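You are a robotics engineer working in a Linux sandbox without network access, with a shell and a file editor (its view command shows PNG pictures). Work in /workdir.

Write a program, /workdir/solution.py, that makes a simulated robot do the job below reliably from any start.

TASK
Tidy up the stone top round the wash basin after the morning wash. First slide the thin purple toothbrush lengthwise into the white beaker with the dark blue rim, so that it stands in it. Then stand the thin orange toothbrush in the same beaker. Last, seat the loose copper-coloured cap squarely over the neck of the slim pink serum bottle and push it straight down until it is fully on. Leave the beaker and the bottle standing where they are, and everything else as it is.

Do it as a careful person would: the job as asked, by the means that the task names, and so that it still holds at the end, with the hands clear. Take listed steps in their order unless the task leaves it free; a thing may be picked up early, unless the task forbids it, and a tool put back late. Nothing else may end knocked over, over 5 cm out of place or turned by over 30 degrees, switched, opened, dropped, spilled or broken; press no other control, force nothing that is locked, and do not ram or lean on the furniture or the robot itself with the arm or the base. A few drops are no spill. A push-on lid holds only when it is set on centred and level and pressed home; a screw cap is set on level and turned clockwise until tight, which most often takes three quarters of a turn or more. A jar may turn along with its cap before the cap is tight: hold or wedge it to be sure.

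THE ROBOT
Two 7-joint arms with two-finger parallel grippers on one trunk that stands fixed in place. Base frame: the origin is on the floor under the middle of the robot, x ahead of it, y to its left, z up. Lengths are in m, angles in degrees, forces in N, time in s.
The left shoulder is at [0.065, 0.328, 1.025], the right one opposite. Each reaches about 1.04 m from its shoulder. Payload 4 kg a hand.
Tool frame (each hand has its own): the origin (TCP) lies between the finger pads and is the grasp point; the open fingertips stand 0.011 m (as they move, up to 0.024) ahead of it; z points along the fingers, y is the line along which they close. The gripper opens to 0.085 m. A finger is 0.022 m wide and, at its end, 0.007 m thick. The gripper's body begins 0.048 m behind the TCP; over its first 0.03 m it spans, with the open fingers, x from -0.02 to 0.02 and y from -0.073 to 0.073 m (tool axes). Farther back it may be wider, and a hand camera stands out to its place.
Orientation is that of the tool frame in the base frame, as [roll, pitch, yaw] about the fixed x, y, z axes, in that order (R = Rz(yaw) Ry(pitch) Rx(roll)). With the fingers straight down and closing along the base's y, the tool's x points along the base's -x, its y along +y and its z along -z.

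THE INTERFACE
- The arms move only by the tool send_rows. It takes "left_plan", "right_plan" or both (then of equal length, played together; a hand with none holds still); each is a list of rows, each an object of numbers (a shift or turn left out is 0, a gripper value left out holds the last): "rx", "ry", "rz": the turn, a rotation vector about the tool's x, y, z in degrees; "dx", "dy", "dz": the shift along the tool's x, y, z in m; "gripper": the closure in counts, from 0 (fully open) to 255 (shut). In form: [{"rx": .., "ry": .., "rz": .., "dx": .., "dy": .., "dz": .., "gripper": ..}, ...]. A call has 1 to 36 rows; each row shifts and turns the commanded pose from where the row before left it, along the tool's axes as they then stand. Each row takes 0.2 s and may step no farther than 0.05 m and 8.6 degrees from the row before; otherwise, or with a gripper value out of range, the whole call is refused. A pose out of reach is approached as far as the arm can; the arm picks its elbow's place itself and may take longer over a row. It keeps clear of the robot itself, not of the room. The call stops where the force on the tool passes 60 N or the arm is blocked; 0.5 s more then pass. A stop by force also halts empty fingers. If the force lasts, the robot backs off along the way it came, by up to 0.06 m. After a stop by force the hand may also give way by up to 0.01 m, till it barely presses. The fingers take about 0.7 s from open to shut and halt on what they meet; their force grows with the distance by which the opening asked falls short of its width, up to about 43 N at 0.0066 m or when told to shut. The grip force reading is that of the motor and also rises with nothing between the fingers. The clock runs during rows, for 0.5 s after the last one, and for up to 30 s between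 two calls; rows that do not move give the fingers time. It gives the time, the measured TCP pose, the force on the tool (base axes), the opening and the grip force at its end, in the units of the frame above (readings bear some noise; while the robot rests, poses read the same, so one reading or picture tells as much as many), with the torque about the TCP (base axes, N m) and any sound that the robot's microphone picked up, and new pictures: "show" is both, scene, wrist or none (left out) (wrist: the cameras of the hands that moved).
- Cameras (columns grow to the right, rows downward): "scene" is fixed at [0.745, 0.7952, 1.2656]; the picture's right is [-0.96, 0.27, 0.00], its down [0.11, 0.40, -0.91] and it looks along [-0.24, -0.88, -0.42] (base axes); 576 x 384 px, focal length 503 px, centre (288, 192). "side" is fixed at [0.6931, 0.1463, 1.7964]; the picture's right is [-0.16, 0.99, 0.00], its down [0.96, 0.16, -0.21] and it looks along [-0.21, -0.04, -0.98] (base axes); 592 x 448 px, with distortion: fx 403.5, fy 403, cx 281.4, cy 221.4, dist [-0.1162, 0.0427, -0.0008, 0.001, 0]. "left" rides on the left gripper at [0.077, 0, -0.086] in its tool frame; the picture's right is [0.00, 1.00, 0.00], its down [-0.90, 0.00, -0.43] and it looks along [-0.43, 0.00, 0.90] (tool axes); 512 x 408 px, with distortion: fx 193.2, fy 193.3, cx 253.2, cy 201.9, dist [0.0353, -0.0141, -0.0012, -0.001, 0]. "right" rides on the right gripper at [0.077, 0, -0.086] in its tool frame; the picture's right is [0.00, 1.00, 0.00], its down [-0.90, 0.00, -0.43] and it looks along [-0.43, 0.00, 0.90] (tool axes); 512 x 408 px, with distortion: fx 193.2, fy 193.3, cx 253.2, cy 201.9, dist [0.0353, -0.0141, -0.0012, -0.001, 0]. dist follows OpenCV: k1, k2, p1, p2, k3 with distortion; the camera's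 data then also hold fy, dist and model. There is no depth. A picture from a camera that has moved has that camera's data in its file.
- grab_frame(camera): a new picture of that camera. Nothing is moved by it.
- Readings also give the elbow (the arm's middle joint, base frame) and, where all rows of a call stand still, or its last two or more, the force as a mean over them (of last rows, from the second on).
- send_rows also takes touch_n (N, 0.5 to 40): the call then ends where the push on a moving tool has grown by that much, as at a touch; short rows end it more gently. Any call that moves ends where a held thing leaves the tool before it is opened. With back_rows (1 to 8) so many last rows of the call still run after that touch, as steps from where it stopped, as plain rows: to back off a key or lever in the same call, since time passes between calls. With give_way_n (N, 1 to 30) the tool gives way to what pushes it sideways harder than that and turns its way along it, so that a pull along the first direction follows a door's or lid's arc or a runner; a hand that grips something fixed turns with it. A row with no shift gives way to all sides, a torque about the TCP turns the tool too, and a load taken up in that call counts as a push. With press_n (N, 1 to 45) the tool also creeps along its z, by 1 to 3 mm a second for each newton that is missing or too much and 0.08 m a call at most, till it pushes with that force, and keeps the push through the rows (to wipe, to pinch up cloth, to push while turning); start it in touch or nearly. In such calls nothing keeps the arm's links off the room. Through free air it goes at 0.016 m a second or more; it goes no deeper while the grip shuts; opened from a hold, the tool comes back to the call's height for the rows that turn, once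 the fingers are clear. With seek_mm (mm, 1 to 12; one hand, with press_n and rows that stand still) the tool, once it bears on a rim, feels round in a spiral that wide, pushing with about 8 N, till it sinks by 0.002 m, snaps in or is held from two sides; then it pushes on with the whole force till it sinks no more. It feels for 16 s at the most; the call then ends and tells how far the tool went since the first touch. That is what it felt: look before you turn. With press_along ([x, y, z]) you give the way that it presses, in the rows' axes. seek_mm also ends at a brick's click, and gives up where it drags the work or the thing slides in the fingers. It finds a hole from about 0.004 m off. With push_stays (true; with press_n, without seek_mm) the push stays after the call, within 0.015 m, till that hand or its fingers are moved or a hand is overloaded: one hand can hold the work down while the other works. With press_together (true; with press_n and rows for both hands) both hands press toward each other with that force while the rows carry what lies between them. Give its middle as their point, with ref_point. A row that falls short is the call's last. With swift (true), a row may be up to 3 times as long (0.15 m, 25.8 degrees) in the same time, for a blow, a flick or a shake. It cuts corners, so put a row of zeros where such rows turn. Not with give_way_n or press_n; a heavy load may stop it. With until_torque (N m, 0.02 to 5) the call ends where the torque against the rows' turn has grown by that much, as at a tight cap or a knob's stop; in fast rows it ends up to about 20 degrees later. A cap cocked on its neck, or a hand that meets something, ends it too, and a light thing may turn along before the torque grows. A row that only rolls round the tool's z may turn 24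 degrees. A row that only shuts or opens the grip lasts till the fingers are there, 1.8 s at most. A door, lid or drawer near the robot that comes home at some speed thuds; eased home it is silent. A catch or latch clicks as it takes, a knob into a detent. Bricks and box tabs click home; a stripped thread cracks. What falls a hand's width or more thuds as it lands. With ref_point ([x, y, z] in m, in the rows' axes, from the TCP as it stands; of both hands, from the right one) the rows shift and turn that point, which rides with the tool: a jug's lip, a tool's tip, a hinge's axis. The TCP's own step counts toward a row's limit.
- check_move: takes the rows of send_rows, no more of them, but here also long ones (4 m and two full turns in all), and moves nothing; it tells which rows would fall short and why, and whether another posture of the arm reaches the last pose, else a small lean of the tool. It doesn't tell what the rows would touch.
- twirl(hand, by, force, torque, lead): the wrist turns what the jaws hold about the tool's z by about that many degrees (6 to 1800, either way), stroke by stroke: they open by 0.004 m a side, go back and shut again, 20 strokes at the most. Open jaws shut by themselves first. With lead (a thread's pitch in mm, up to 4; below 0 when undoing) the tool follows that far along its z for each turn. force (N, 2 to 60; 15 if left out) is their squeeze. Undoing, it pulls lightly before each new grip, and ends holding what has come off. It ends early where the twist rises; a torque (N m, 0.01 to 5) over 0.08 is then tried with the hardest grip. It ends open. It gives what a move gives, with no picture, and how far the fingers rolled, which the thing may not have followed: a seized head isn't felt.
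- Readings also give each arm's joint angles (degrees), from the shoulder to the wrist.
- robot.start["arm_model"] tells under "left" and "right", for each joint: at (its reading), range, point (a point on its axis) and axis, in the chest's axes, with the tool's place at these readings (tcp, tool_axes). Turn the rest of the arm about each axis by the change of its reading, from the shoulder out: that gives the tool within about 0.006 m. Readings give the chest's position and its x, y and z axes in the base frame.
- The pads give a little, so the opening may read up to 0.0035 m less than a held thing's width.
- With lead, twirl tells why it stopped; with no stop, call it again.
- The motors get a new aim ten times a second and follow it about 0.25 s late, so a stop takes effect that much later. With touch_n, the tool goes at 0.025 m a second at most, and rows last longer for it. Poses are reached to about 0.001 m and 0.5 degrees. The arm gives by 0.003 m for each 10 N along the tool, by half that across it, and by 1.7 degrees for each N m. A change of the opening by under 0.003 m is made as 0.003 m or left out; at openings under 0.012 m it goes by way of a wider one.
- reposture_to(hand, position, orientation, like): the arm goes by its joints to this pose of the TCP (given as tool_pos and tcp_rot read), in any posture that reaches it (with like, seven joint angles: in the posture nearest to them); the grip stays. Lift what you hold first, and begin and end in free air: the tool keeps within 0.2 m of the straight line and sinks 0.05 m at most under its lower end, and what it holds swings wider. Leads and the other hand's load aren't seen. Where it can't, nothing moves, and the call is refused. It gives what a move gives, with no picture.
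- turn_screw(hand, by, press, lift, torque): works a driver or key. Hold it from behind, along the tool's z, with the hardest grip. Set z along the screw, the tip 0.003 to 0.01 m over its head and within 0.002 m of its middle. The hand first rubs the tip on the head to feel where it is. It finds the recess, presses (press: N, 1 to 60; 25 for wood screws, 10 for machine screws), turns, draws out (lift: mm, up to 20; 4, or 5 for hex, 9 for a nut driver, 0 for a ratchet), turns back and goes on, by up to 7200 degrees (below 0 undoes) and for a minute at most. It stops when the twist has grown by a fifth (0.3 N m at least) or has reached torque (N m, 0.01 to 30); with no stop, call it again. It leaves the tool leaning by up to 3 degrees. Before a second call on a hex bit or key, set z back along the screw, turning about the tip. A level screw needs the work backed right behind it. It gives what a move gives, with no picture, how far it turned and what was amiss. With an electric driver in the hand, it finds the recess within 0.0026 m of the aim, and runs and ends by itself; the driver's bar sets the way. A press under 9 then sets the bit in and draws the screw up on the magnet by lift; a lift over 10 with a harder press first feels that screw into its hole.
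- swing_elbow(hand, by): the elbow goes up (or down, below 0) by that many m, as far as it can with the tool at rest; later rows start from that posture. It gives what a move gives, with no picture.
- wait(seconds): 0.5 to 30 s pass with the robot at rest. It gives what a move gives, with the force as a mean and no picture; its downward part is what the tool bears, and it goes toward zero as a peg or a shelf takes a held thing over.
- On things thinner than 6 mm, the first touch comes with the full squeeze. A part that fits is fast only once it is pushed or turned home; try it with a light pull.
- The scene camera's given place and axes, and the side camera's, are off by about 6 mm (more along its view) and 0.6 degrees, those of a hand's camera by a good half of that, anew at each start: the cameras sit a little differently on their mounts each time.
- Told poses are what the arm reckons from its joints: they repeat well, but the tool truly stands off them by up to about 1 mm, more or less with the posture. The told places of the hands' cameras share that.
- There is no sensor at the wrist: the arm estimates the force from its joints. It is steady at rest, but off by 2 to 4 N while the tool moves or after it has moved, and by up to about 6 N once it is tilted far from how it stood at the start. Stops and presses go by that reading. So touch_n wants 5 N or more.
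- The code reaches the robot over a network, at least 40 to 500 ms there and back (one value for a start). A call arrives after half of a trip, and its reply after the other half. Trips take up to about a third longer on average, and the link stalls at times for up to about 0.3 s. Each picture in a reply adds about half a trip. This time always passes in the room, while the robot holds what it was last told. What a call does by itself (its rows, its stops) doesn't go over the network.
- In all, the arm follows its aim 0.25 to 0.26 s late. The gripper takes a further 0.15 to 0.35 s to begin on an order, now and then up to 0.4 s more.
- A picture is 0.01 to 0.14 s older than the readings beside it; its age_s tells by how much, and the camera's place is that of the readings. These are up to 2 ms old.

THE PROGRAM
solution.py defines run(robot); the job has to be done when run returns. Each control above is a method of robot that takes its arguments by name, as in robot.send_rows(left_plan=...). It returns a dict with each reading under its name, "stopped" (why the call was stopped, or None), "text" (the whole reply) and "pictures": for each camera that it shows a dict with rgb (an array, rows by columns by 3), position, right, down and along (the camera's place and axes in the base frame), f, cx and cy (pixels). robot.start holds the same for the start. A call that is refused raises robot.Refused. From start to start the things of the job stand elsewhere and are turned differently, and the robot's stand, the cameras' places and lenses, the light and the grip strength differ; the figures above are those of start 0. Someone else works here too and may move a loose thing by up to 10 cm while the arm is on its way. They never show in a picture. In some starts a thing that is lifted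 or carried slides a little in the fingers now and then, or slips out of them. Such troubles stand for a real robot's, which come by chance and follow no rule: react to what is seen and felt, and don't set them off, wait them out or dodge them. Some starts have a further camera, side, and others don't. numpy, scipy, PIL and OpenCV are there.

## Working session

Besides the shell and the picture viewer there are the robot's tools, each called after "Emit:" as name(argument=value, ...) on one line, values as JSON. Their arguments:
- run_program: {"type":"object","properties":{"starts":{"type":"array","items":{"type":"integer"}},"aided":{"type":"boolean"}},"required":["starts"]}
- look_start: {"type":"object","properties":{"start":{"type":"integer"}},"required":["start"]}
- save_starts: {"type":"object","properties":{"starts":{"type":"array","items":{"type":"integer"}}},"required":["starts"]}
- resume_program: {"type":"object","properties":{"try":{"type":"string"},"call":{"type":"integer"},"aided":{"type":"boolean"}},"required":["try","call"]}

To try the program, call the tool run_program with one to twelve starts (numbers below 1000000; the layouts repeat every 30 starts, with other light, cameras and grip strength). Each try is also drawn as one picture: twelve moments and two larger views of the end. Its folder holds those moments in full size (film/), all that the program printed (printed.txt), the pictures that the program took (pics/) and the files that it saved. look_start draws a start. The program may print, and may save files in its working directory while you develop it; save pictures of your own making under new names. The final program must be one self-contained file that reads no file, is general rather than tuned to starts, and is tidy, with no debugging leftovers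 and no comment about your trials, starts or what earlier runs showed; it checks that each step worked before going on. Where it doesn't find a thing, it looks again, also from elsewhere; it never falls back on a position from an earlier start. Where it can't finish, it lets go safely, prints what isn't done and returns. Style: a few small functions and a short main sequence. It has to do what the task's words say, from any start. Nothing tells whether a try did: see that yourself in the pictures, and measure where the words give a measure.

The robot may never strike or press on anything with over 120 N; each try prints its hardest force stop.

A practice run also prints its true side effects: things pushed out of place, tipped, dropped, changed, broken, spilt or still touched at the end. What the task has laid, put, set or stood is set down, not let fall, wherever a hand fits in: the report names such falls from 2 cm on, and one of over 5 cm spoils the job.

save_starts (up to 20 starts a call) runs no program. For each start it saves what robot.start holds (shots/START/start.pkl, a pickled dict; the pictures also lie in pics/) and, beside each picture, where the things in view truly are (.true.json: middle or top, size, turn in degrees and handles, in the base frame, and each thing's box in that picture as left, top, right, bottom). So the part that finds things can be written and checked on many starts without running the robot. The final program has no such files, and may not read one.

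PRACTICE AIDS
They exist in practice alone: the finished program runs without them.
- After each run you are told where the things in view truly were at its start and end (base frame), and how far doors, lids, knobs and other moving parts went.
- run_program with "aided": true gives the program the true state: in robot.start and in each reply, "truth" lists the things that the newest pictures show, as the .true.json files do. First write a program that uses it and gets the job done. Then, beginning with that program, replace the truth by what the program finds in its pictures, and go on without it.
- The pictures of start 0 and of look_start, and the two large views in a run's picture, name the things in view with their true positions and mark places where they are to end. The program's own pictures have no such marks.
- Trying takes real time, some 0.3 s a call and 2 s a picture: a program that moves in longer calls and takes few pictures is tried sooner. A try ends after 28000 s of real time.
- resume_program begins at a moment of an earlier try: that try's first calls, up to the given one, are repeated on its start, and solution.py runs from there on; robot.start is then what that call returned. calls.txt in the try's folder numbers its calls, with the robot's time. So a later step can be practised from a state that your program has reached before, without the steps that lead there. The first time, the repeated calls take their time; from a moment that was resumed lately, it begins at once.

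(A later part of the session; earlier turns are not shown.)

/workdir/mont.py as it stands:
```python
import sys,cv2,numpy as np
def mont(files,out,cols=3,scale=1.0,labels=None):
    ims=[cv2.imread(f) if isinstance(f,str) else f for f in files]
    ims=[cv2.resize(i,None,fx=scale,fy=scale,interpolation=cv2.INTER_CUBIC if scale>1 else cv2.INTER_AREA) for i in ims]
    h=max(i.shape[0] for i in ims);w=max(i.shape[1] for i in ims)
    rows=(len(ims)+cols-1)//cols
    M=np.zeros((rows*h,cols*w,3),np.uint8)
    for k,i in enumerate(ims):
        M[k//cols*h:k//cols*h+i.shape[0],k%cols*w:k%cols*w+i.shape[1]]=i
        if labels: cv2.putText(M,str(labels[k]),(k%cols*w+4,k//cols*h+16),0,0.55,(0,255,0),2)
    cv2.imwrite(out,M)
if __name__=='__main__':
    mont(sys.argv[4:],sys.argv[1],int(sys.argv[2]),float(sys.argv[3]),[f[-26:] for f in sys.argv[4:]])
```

```bash
cd /workdir && cp tmp/solution_final_040.py solution.py && cat build.sh && ./build.sh final && cmp solution.py tmp/solution_final_040.py && echo same && wc -l solution.py
```

```text
#!/bin/sh
# usage: build.sh [aided|spy|final]
cd /workdir
case "$1" in
 aided) cat src/a_base.py src/b_see.py src/c_plan.py src/d_arm.py spy.py aided_main.py > solution.py;;
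 spy) cat src/*.py spy.py spy_run.py > solution.py;;
 *) cat src/*.py > solution.py;;
esac
python3 -m py_compile solution.py && wc -l solution.py
1244 solution.py
same
1244 solution.py
```

```bash
cd /workdir && cat tmp/ends.py && ls && ls -d */ && python3 tmp/ends.py 042
```

```text
import sys,glob,cv2,numpy as np
sys.path.insert(0,'/workdir')
from mont import mont
ims=[];lab=[]
for d in sorted(glob.glob(f'/workdir/runs/{sys.argv[1]}_start*')):
    im=cv2.imread(sorted(glob.glob(d+'/film/11_*.png'))[0])
    hsv=cv2.cvtColor(im,cv2.COLOR_BGR2HSV_FULL).astype(int)
    m=np.uint8((hsv[...,0]>182)&(hsv[...,0]<205)&(hsv[...,1]>100)&(hsv[...,2]>70))
    m[:130]=0
    n,l,st,c=cv2.connectedComponentsWithStats(m)
    x,y=c[1+st[1:,4].argmax()] if n>1 else (200,250)
    x0=int(np.clip(x-70,0,640-280));y0=int(np.clip(y-110,0,400-220))
    ims.append(im[y0:y0+220,x0:x0+280]);lab.append(d.split('start')[1])
mont(ims,'/workdir/tmp/a.png',4,1.6,lab)
__pycache__
aided_main.py
build.sh
cstat.py
dev.py
drop.py
dropcap.py
ev.py
exp1.py
exp2.py
exp_main.py
fail_in.py
hops.sh
lib.py
mont.py
pics
rep.sh
runs
shots
solution.py
spy.py
spy_run.py
src
start0
sub.py
summ.py
t1.py
t2.py
tmp
__pycache__/
pics/
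runs/
shots/
src/
start0/
tmp/
```

View /workdir/tmp/a.png

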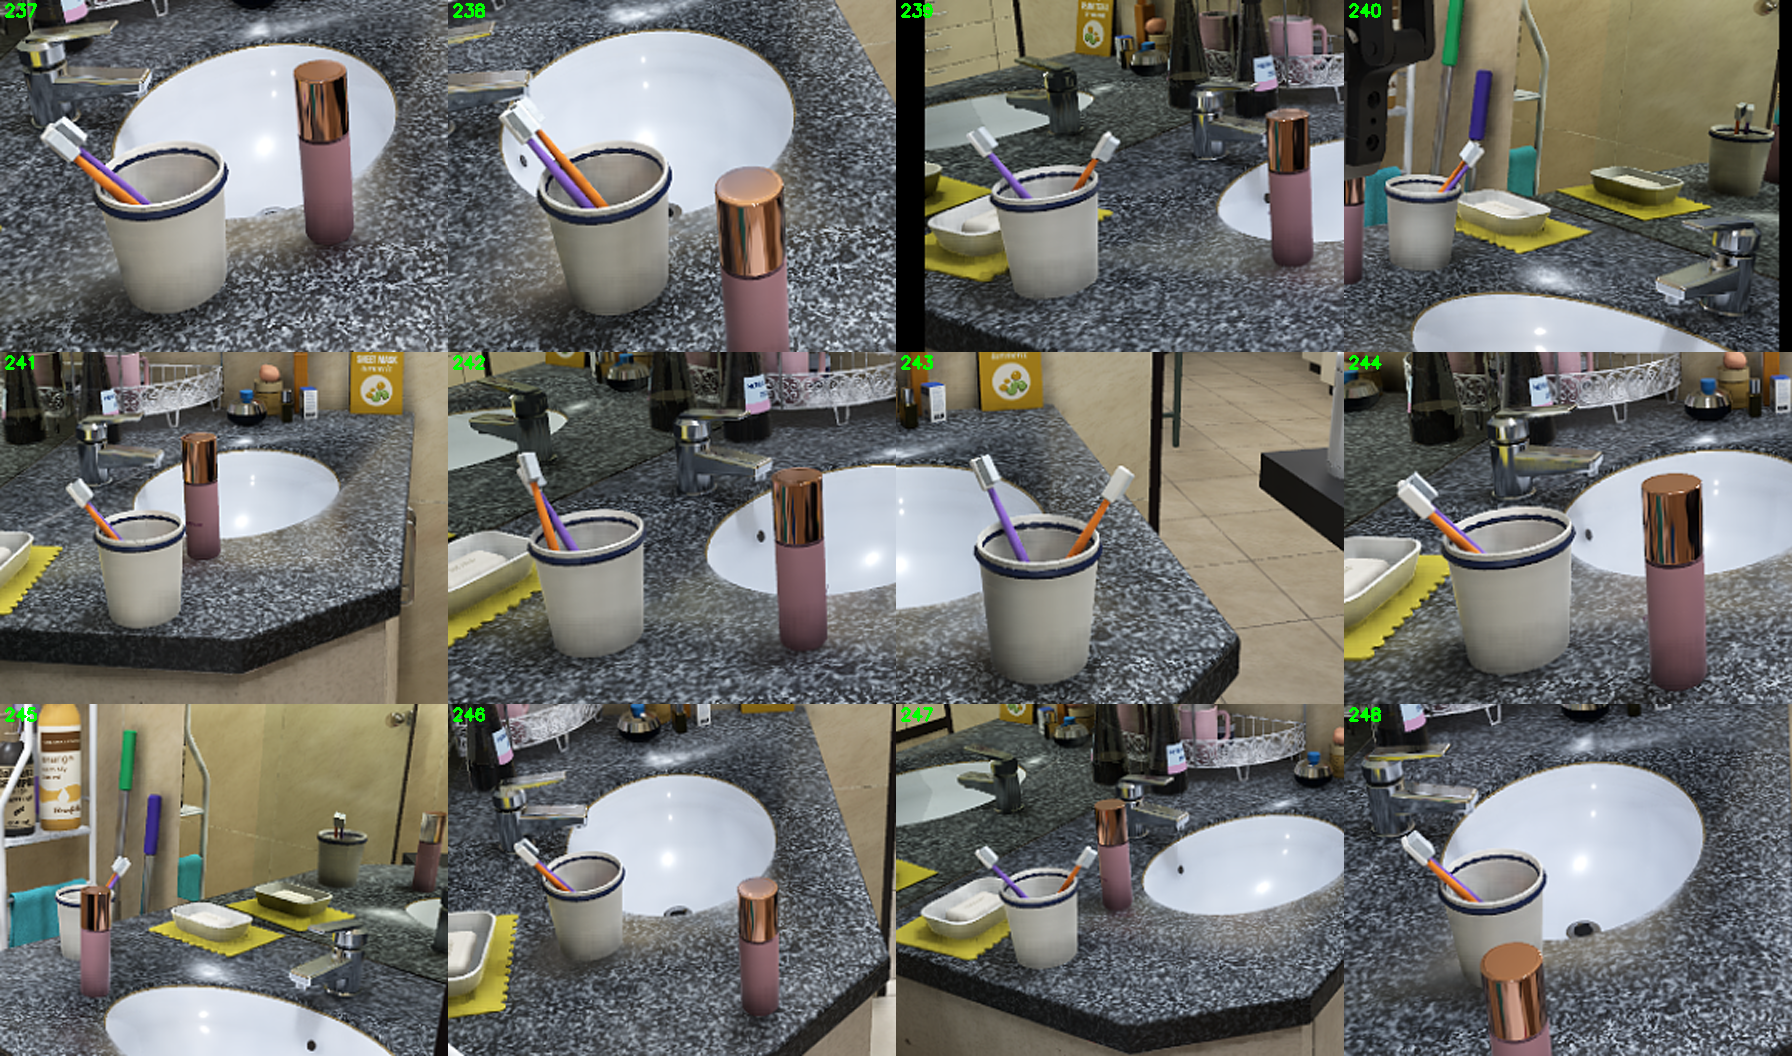

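```bash
cd /workdir && sed -n 1,420p solution.py
```

```text
"""Stand two toothbrushes in the beaker, then push the cap onto the serum bottle.

A pose is a 4x4 matrix in the base frame; most helpers also take stacks of them.
A brush's frame starts at its tail, with x towards its head.
"""
from itertools import product

import cv2
import numpy as np
from scipy.interpolate import interp1d
from scipy.ndimage import map_coordinates
from scipy.spatial.transform import Rotation, Slerp

# Sizes of the things, in m.
COUNTER, BASIN_DEPTH = 0.804, 0.158
BRUSH_LENGTH, HANDLE_LENGTH, HANDLE_RADIUS = 0.18, 0.153, 0.0055
BEAKER_RADIUS, BEAKER_HEIGHT, BEAKER_FLOOR = 0.049, 0.105, 0.004
BOTTLE_RADIUS, BOTTLE_HEIGHT, SHOULDER_HEIGHT = 0.022, 0.135, 0.105
CAP_RADIUS, CAP_HEIGHT = 0.022, 0.055
ROUND = {"beaker": (BEAKER_RADIUS, BEAKER_HEIGHT), "bottle": (BOTTLE_RADIUS, BOTTLE_HEIGHT),
         "cap": (CAP_RADIUS, CAP_HEIGHT)}
BRUSHES = ("purple", "orange")
TOP_POST = (0, 0, 9, COUNTER + 0.02)  # the whole top with what lies on it, as a post (x, y, radius, top)

# The robot.
SIDES = {"left": 1, "right": -1}
UPPER_ARM, FOREARM, HAND = 0.4208, 0.3144, 0.3095
FINGERTIP = 0.024
UP = np.array([0.0, 0.0, 1.0])
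HOVER, HIGH = 0.07 * UP, COUNTER + 0.33


class Setback(Exception):
    """A step did not work out and may be tried again."""


# ---------------------------------------------------------------- geometry

def norm(v):
    return np.linalg.norm(v, axis=-1)


def unit(v):
    return v / norm(v)[..., None]


def heading(degrees):
    a = np.radians(degrees)
    return np.stack([np.cos(a), np.sin(a), 0 * a], -1)


WAYS = heading(np.arange(0, 360, 15))


def bearing(v):
    return np.degrees(np.arctan2(v[..., 1], v[..., 0]))


def at_height(point, z):
    return np.asarray(point)[..., :3] * [1, 1, 0] + UP * z


def pose(position=(0, 0, 0), axes="z", angles=0):
    """Pose from a position and Euler angles in degrees; both may be stacks."""
    return join(position, Rotation.from_euler(axes, angles, degrees=True).as_matrix())


def join(position, rotation):
    position = np.asarray(position, float)
    T = np.zeros(np.broadcast_shapes(position.shape[:-1], rotation.shape[:-2]) + (4, 4))
    T[..., :3, :3], T[..., :3, 3], T[..., 3, 3] = rotation, position, 1
    return T


def origin(T):
    return T[..., :3, 3]


def shifted(T, by):
    return join(origin(T) + by, T[..., :3, :3])


def apply(T, points):
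    return np.asarray(points) @ np.swapaxes(T[..., :3, :3], -1, -2) + origin(T)[..., None, :]


def gap(A, B):
    """Distance and angle between two poses."""
    turn = Rotation.from_matrix(A[:3, :3].T @ B[:3, :3])
    return norm(origin(A) - origin(B)), np.degrees(turn.magnitude())


def pointing(position, yaw, tilt):
    """Tool pose with the camera towards yaw and the fingers tilted that way from straight down."""
    yaw, tilt = np.broadcast_arrays(yaw, tilt)
    return pose(position, "ZYX", np.stack([yaw, -tilt, 0 * yaw + 180], -1))


def brush_pose(tail, axis):
    axis = unit(axis)
    return pose(tail, "ZY", np.stack([bearing(axis), -np.degrees(np.arcsin(axis[..., 2]))], -1))


def along_brush(brush, distances):
    return apply(brush, np.outer(distances, [1, 0, 0]))


def excess(value, limit):
    return np.maximum(value - limit, 0)


def choices(*ranges):
    """Every combination of these values, as one array for each range."""
    return np.array(list(product(*ranges))).T


# ---------------------------------------------------------------- reach and clearance

def shoulder(side):
    return np.array([0.06, 0.33 * SIDES[side], 1.025])


def wrist_place(T):
    return origin(T) - HAND * T[..., :3, 2]


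def posture(side, T):
    """Joint angles with the elbow up, and the distance from shoulder to wrist."""
    wrist = wrist_place(T) - shoulder(side)
    span = norm(wrist)
    bend = np.arccos(np.clip((span**2 - UPPER_ARM**2 - FOREARM**2) / (2 * UPPER_ARM * FOREARM), -1, 1))
    lean = np.arccos(wrist[..., 2] / span) - np.arctan2(FOREARM * np.sin(bend), UPPER_ARM + FOREARM * np.cos(bend))
    swing = np.radians(bearing(wrist))
    forearm = Rotation.from_euler("ZY", np.stack([swing, lean + bend], -1).reshape(-1, 2)).as_matrix()
    M = np.swapaxes(forearm.reshape(span.shape + (3, 3)), -1, -2) @ T[..., :3, :3]
    roll = np.arctan2(M[..., 1, 2], M[..., 0, 2])
    flex = np.arccos(np.clip(M[..., 2, 2], -1, 1))
    spin = np.arctan2(-M[..., 2, 1], M[..., 2, 0])
    flip = np.abs(roll) > np.radians(100)
    roll, spin = (a - flip * np.sign(a) * np.pi for a in (roll, spin))
    s = -SIDES[side]
    joints = [s * swing, lean, 0 * lean, bend, -s * roll, np.where(flip, -flex, flex), -s * spin]
    return np.degrees(np.stack(joints, -1)), span


def strain(side, T):
    """Cost of a pose for the arm: near 0 when easy, 10 or more when out of reach."""
    q, span = posture(side, T)
    flex, spin = np.abs(q[..., 5]), np.abs(q[..., 6])
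    arm = (excess(span, 0.67) / 0.03) ** 2 + excess(0.36, span) / 0.05 + excess(-q[..., 1], 5) / 15
    wrist = excess(20, flex) / 20 + excess(flex, 100) / 20 + excess(spin, 125) / 25 + np.abs(q[..., 4]) / 200
    parked_hand = (excess(0.2, norm(wrist_place(T)[..., :2] - (0.28, -0.28 * SIDES[side]))) / 0.03) ** 2
    return arm + wrist + parked_hand + 10 * ((span > 0.715) | (span < 0.28) | (flex > 112) | (spin > 160))


def hand_spheres(opening):
    """Spheres (x, y, z, radius) in the tool frame that cover the hand and its camera."""
    w = opening / 2
    half = [(x, w + 0.004, z, 0.006) for x in (-0.006, 0.006) for z in (0.012, -0.002)]
    half += [(0, w + 0.012, -0.02, 0.014), (0, 0.036 + 0.4 * w, -0.05, 0.016), (0, 0.04 + 0.3 * w, -0.072, 0.017)]
    half += [(x, 0.012 + 0.4 * w, -0.05, 0.015) for x in (-0.006, 0.006)] + [(0.048, 0.024, -0.175, 0.028)]
    middle = [(0, 0, -0.095, 0.04), (-0.042, 0, -0.103, 0.025), (0.055, 0, -0.11, 0.015), (0.084, 0, -0.1, 0.024)]
    middle += [(0, 0, -z, 0.048) for z in (0.14, 0.19, 0.25, 0.31)]
    return np.array(half + [(x, -y, z, r) for x, y, z, r in half] + middle)


def clearance(T, spheres, posts):
    """Least distance of the spheres from upright posts (x, y, radius, top)."""
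    centres = apply(T, spheres[:, :3])
    least = np.full(T.shape[:-2], 1.0)
    for x, y, radius, top in posts:
        aside = norm(centres[..., :2] - (x, y)) - radius
        above = centres[..., 2] - top
        apart = np.hypot(excess(aside, 0), excess(above, 0)) + np.minimum(np.maximum(aside, above), 0)
        least = np.minimum(least, (apart - spheres[:, 3]).min(-1))
    return least


def crowding(distance):
    """Cost of passing something at this distance: 10 or more for a touch."""
    return (excess(0.025, distance) / 0.012) ** 2 + 10 * (distance < 0.002)


def reachable(side, T):
    """The poses themselves, or else with the fingers tilted outwards just so far that the arm gets there."""
    across = unit(np.cross(origin(T) - shoulder(side), UP))
    for _ in range(70):
        far = posture(side, T)[1] > 0.715
        T = join(origin(T), Rotation.from_rotvec(across * far[..., None], degrees=True).as_matrix() @ T[..., :3, :3])
    return T


def in_plane(side, place, backwards):
    """A pose high above a place, with the wrist bent down or backwards in the plane of the arm."""
    above = at_height(place, max(place[2], HIGH))
    return reachable(side, pointing(above, bearing(place - shoulder(side)), 85 * backwards))


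def tilting(direction):
    """The shortest turn from straight down to this direction."""
    axis = np.cross(-UP, direction)
    angle = np.arctan2(norm(axis), -direction[..., 2])
    return Rotation.from_rotvec(axis * (angle / np.maximum(norm(axis), 1e-9))[..., None]).as_matrix()


def winding(side, T, joint7):
    """The tool's yaw, in the turn that goes with this angle of the last joint."""
    yaw = bearing(tilting(T[:3, 2]).T @ T[:3, 0])
    about = bearing(origin(T) - shoulder(side)) - SIDES[side] * joint7
    return about + (yaw - about + 180) % 360 - 180


def route(side, start, joint7, goal, spheres, posts):
    """Poses along the way to a goal, no higher than it takes to pass well over the posts."""
    share = np.linspace(0, 1, 60)[:, None]
    yaw = np.linspace(winding(side, start, joint7), winding(side, goal, posture(side, goal)[0][6]), len(share))
    turns = tilting(unit(start[:3, 2] * (1 - share) + goal[:3, 2] * share)) @ pointing((0, 0, 0), yaw, 0)[:, :3, :3]
    T = join(origin(start) * (1 - share) + origin(goal) * share, turns)
    centres = apply(T, spheres[:, :3])
    lift = np.zeros(len(T))
    for x, y, radius, top in posts + [TOP_POST]:
        near = norm(centres[..., :2] - (x, y)) < radius + spheres[:, 3] + 0.035
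        lift = np.maximum(lift, (near * (top + 0.025 + spheres[:, 3] - centres[..., 2])).max(1))
    stride = norm(origin(goal) - origin(start)) + 0.002 * gap(start, goal)[1]
    lift = (lift - stride * np.abs(share - share.T)).max(1)
    return [*reachable(side, shifted(T, lift[:, None] * UP)), goal]


# ---------------------------------------------------------------- pictures

def ramp(value, low, high):
    return np.clip((value - low) / (high - low), 0, 1)


def lookup(image, pixels):
    """Interpolated values of an image at (column, row) pairs; 0 outside."""
    return map_coordinates(image, pixels.reshape(-1, 2).T[::-1], order=1).reshape(pixels.shape[:-1])


class View:
    """One picture with its camera, and layers that tell what each pixel looks like."""

    def __init__(self, picture):
        self.eye = np.asarray(picture["position"], float)
        self.axes = np.array([picture[name] for name in ("right", "down", "along")], float)
        self.focal = np.array([picture["f"], picture.get("fy", picture["f"])])
        self.centre = np.array([picture["cx"], picture["cy"]])
        self.dist = np.asarray(picture.get("dist", np.zeros(5)), float)
        rgb = cv2.GaussianBlur(np.float32(picture["rgb"]) / 255, (0, 0), 0.7)
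        grain = np.sqrt(np.abs(cv2.cornerMinEigenVal(np.log(rgb.mean(2) + 0.06), 3)))
        grain = cv2.medianBlur(np.uint8(np.clip(grain * 2000, 0, 255)), 9) / 2000
        mean = cv2.blur(rgb, (7, 7))
        grey = (mean.min(2) > 0.7 * mean.max(2)) & (mean[..., 0] < 1.25 * mean[..., 2]) & (mean.mean(2) > 0.1)
        stone, white = grey & (grain > 0.021), grey & (mean.mean(2) > 0.4)
        if stone.mean() > 0.03:  # the grey stone, or else the white basin, sets white balance and brightness
            rgb *= 0.35 / np.median(mean[stone], 0)
        elif white.mean() > 0.03:
            rgb *= 0.8 / np.median(mean[white], 0)
        hue, sat, value = cv2.split(cv2.cvtColor(rgb, cv2.COLOR_RGB2HSV))

        def tint(middle, spread, least_sat, least_value):
            off = np.abs((hue - middle + 180) % 360 - 180)
            return (ramp(off, 1.3 * spread, 0.8 * spread) * ramp(sat, 0.7 * least_sat, 1.3 * least_sat)
                    * ramp(value, 0.7 * least_value, 1.3 * least_value))

        self.layers = {
            "purple": tint(272, 18, 0.22, 0.2), "orange": tint(27, 12, 0.42, 0.25),
            "pink": tint(355, 14, 0.15, 0.2),
            "light": 2 * np.log(cv2.GaussianBlur(rgb.min(2), (0, 0), 1) + 0.1),
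            "copper": np.maximum(tint(22, 14, 0.28, 0.05), ramp(rgb[..., 2], 0.1, 0.05)),
            "stone": np.float32(stone) - 0.25,
        }

    def project(self, points):
        local = (points - self.eye) @ self.axes.T
        x, y = np.moveaxis(local[..., :2] / np.maximum(local[..., 2:], 1e-3), -1, 0)
        k1, k2, p1, p2, k3 = self.dist
        r = x * x + y * y
        gain = 1 + r * (k1 + r * (k2 + r * k3))
        bent = np.stack([x * gain + 2 * p1 * x * y + p2 * (r + 2 * x * x),
                         y * gain + 2 * p2 * x * y + p1 * (r + 2 * y * y)], -1)
        return np.where((r < 3)[..., None], bent * self.focal + self.centre, -99)

    def sample(self, layer, points):
        return lookup(self.layers[layer], self.project(points))


def largest_patch(mask):
    count, labels, stats, _ = cv2.connectedComponentsWithStats(np.uint8(mask))
    return np.uint8(labels == 1 + stats[1:, cv2.CC_STAT_AREA].argmax()) if count > 1 else np.uint8(mask)


class Room:
    """What is known so far: the shape of the stone top and its basin, and where the things are."""

    CELL = 0.008
    CORNER = np.array([-0.3, -1.2, COUNTER])
    GRID = CORNER + CELL * np.moveaxis(np.mgrid[:190, :300, :1], 0, -1)[:, :, 0]

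    def __init__(self, pictures):
        self.scene_eye = np.asarray(pictures["scene"]["position"])
        self.views = [View(shot) for shot in pictures.values()]
        self.middle, self.fixtures = np.array([0.6, 0, COUNTER]), []
        self.things, self.head_lead, self.standing = {}, {}, set()
        self.failed_poses, self.cap_handled_at = [], []
        self.capped = self.snapped = False
        self.map_top()

    def map_top(self):
        """Map the speckled stone and the bowl in it; tell whether both were in view."""
        votes = sum(view.sample("stone", self.GRID) * (unit(view.eye - self.GRID)[..., 2] > 0.4) for view in self.views)
        stone = np.uint8(votes > 0.1 * len(self.views))
        stone = largest_patch(cv2.morphologyEx(stone, cv2.MORPH_OPEN, np.ones((4, 4))))
        near = np.min([norm(self.GRID - shoulder(side)) for side in SIDES], 0) < 1.02
        if (near * stone).sum() < 200:
            return False
        self.stone, self.middle = stone, self.GRID[near & (stone > 0)].mean(0)
        border = cv2.findContours(stone, cv2.RETR_EXTERNAL, cv2.CHAIN_APPROX_NONE)[0][0]
        hull = cv2.fillConvexPoly(np.zeros_like(stone), cv2.convexHull(border), 1)
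        bowl = self.GRID[largest_patch(near * self.inset(hull - stone) > 0.05) > 0, :2]
        if len(bowl) < 50:
            return False
        self.map_bowl(bowl)
        self.top, self.inside = self.cells[near & (cv2.dilate(hull, np.ones((5, 5))) > 0)], self.inset(hull)
        free = np.uint8(norm(self.GRID[..., :2]) < 0.4)
        for side, point in product(SIDES, border[:, 0].tolist()):  # all between robot and stone is open to the arms
            cv2.line(free, np.int32(self.index(shoulder(side))).tolist(), point, 1, 2)
        self.open = self.inset(free) - self.inset(1 - free)
        return True

    def map_bowl(self, points):
        """Sink an oval bowl into the top round these points of its core; its tap stands on the far side."""
        centre, (spread, axes) = points.mean(0), np.linalg.eigh(np.cov(points.T))
        outward = norm((self.GRID[..., :2] - centre) @ axes / (2 * np.sqrt(spread) + 0.03))
        self.cells = self.GRID - UP * BASIN_DEPTH * excess(1, outward**2.4)[..., None] ** (1 / 2.4)
        self.fixtures = [(*(centre + 0.16 * axes[:, 0] * np.sign(axes[:, 0] @ centre)), 0.045, COUNTER + 0.12)]

    def index(self, points):
        return (points - self.CORNER)[..., 1::-1] / self.CELL

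    def inset(self, mask):
        return cv2.distanceTransform(mask, cv2.DIST_L2, 3) * self.CELL

    def open_distance(self, points):
        return lookup(self.open, self.index(points))

    def edge_distance(self, points):
        return lookup(self.inside, self.index(points))

    def floor(self, points):
        return COUNTER + lookup(self.cells[..., 2] - COUNTER, self.index(points))

    def rest(self, points):
        """The height at which a thing rests here; none stays on the bowl's steep upper wall."""
        return np.where(self.floor(points) < COUNTER - 0.05, self.floor(points), COUNTER)

    def place(self, name):
        """The foot of a round thing, or the middle of a brush."""
        return along_brush(self.things[name], [BRUSH_LENGTH / 2 * (name in BRUSHES)])[0]

    def around(self, name, radius=0.14):
        return self.cells[norm((self.cells - self.place(name))[..., :2]) < radius]

    def posts(self, without=()):
        """The things a hand has to keep off, as upright posts (x, y, radius, top)."""
        posts = [(*self.place(name)[:2], radius, self.place(name)[2] + height)
                 for name, (radius, height) in ROUND.items() if name in self.things and name not in without]
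        for colour in self.standing:
            posts += [(x, y, 0.011, z + 0.008) for x, y, z in along_brush(self.things[colour], (0.13, 0.155, 0.18))]
        return posts + self.fixtures

    def free_spots(self, name):
        """Poses in which a brush, or the cap's middle, would be wholly on bare stone, and how far from its edges."""
        length, axes = (BRUSH_LENGTH, heading(np.arange(0, 360, 20))) if name in BRUSHES else (0, WAYS[:1])
        inset = self.inset(cv2.morphologyEx(self.stone, cv2.MORPH_CLOSE, np.ones((5, 5))))
        middles = self.GRID[::4, ::4][(inset[::4, ::4] > 0.04) & (norm(self.GRID[::4, ::4, :2]) < 0.9)]
        spots = brush_pose(middles[:, None] - axes * length / 2 + HANDLE_RADIUS * UP, axes).reshape(-1, 4, 4)
        shafts = along_brush(spots, np.linspace(0, length, 7))
        taken = [along_brush(thing, np.array([0, 0.09, 0.18]) * (other in BRUSHES))
                 for other, thing in self.things.items() if other != name]
        apart = norm((shafts[:, :, None] - np.concatenate(taken))[..., :2]).min((1, 2))
        margin = lookup(inset, self.index(shafts)).min(1)
        free = (margin > 0.028) & (apart > 0.08)
        return spots[free], margin[free]


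# ---------------------------------------------------------------- finding things

def climb(score, start, steps, reach=2, rounds=5):
    """The numbers near the start that score best, by an ever finer grid search, and their score."""
    best = np.array(start, float)
    for k in range(rounds):
        span = np.arange(-2, 3) if k else np.arange(-reach, reach + 1)
        trials = best + choices(*(np.unique(span * step / 2**k) for step in steps)).T
        scores = score(trials)
        best = trials[scores.argmax()]
    return best, scores.max()


def find_mount(view, tool):
    """Where in the tool frame a hand's camera truly sits, by the light strips along the open fingers."""
    edges = [(0.0468 + s * 0.0027, z, s, 0) for s in (-1, 1) for z in (-0.019, -0.012, -0.005)]
    edges += [(0.0468, -0.026, 0, -1)] * 2
    y, z, dy, dz = np.array(edges + [(-y, z, -dy, dz) for y, z, dy, dz in edges]).T
    points, outward = np.c_[0 * y + 0.011, y, z], 0.0014 * np.c_[0 * y, dy, dz]

    def score(offsets):
        inside, outside = (view.sample("light", apply(tool, points + s * outward - offsets[:, None])) for s in (-1, 1))
        return np.tanh(inside - outside).mean(-1)

    offset, quality = climb(score, np.zeros(3), [0.001] * 3, reach=17)
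    return apply(np.linalg.inv(tool), [view.eye])[0] + offset * (quality > 0.7)


def ring(view, layer, centres, radius):
    return view.sample(layer, centres[:, None] + radius * WAYS)


def outline(view, layer, tops, radius, depth):
    """By how much a layer drops, all round the outline of an upright round thing with its top at these places."""
```

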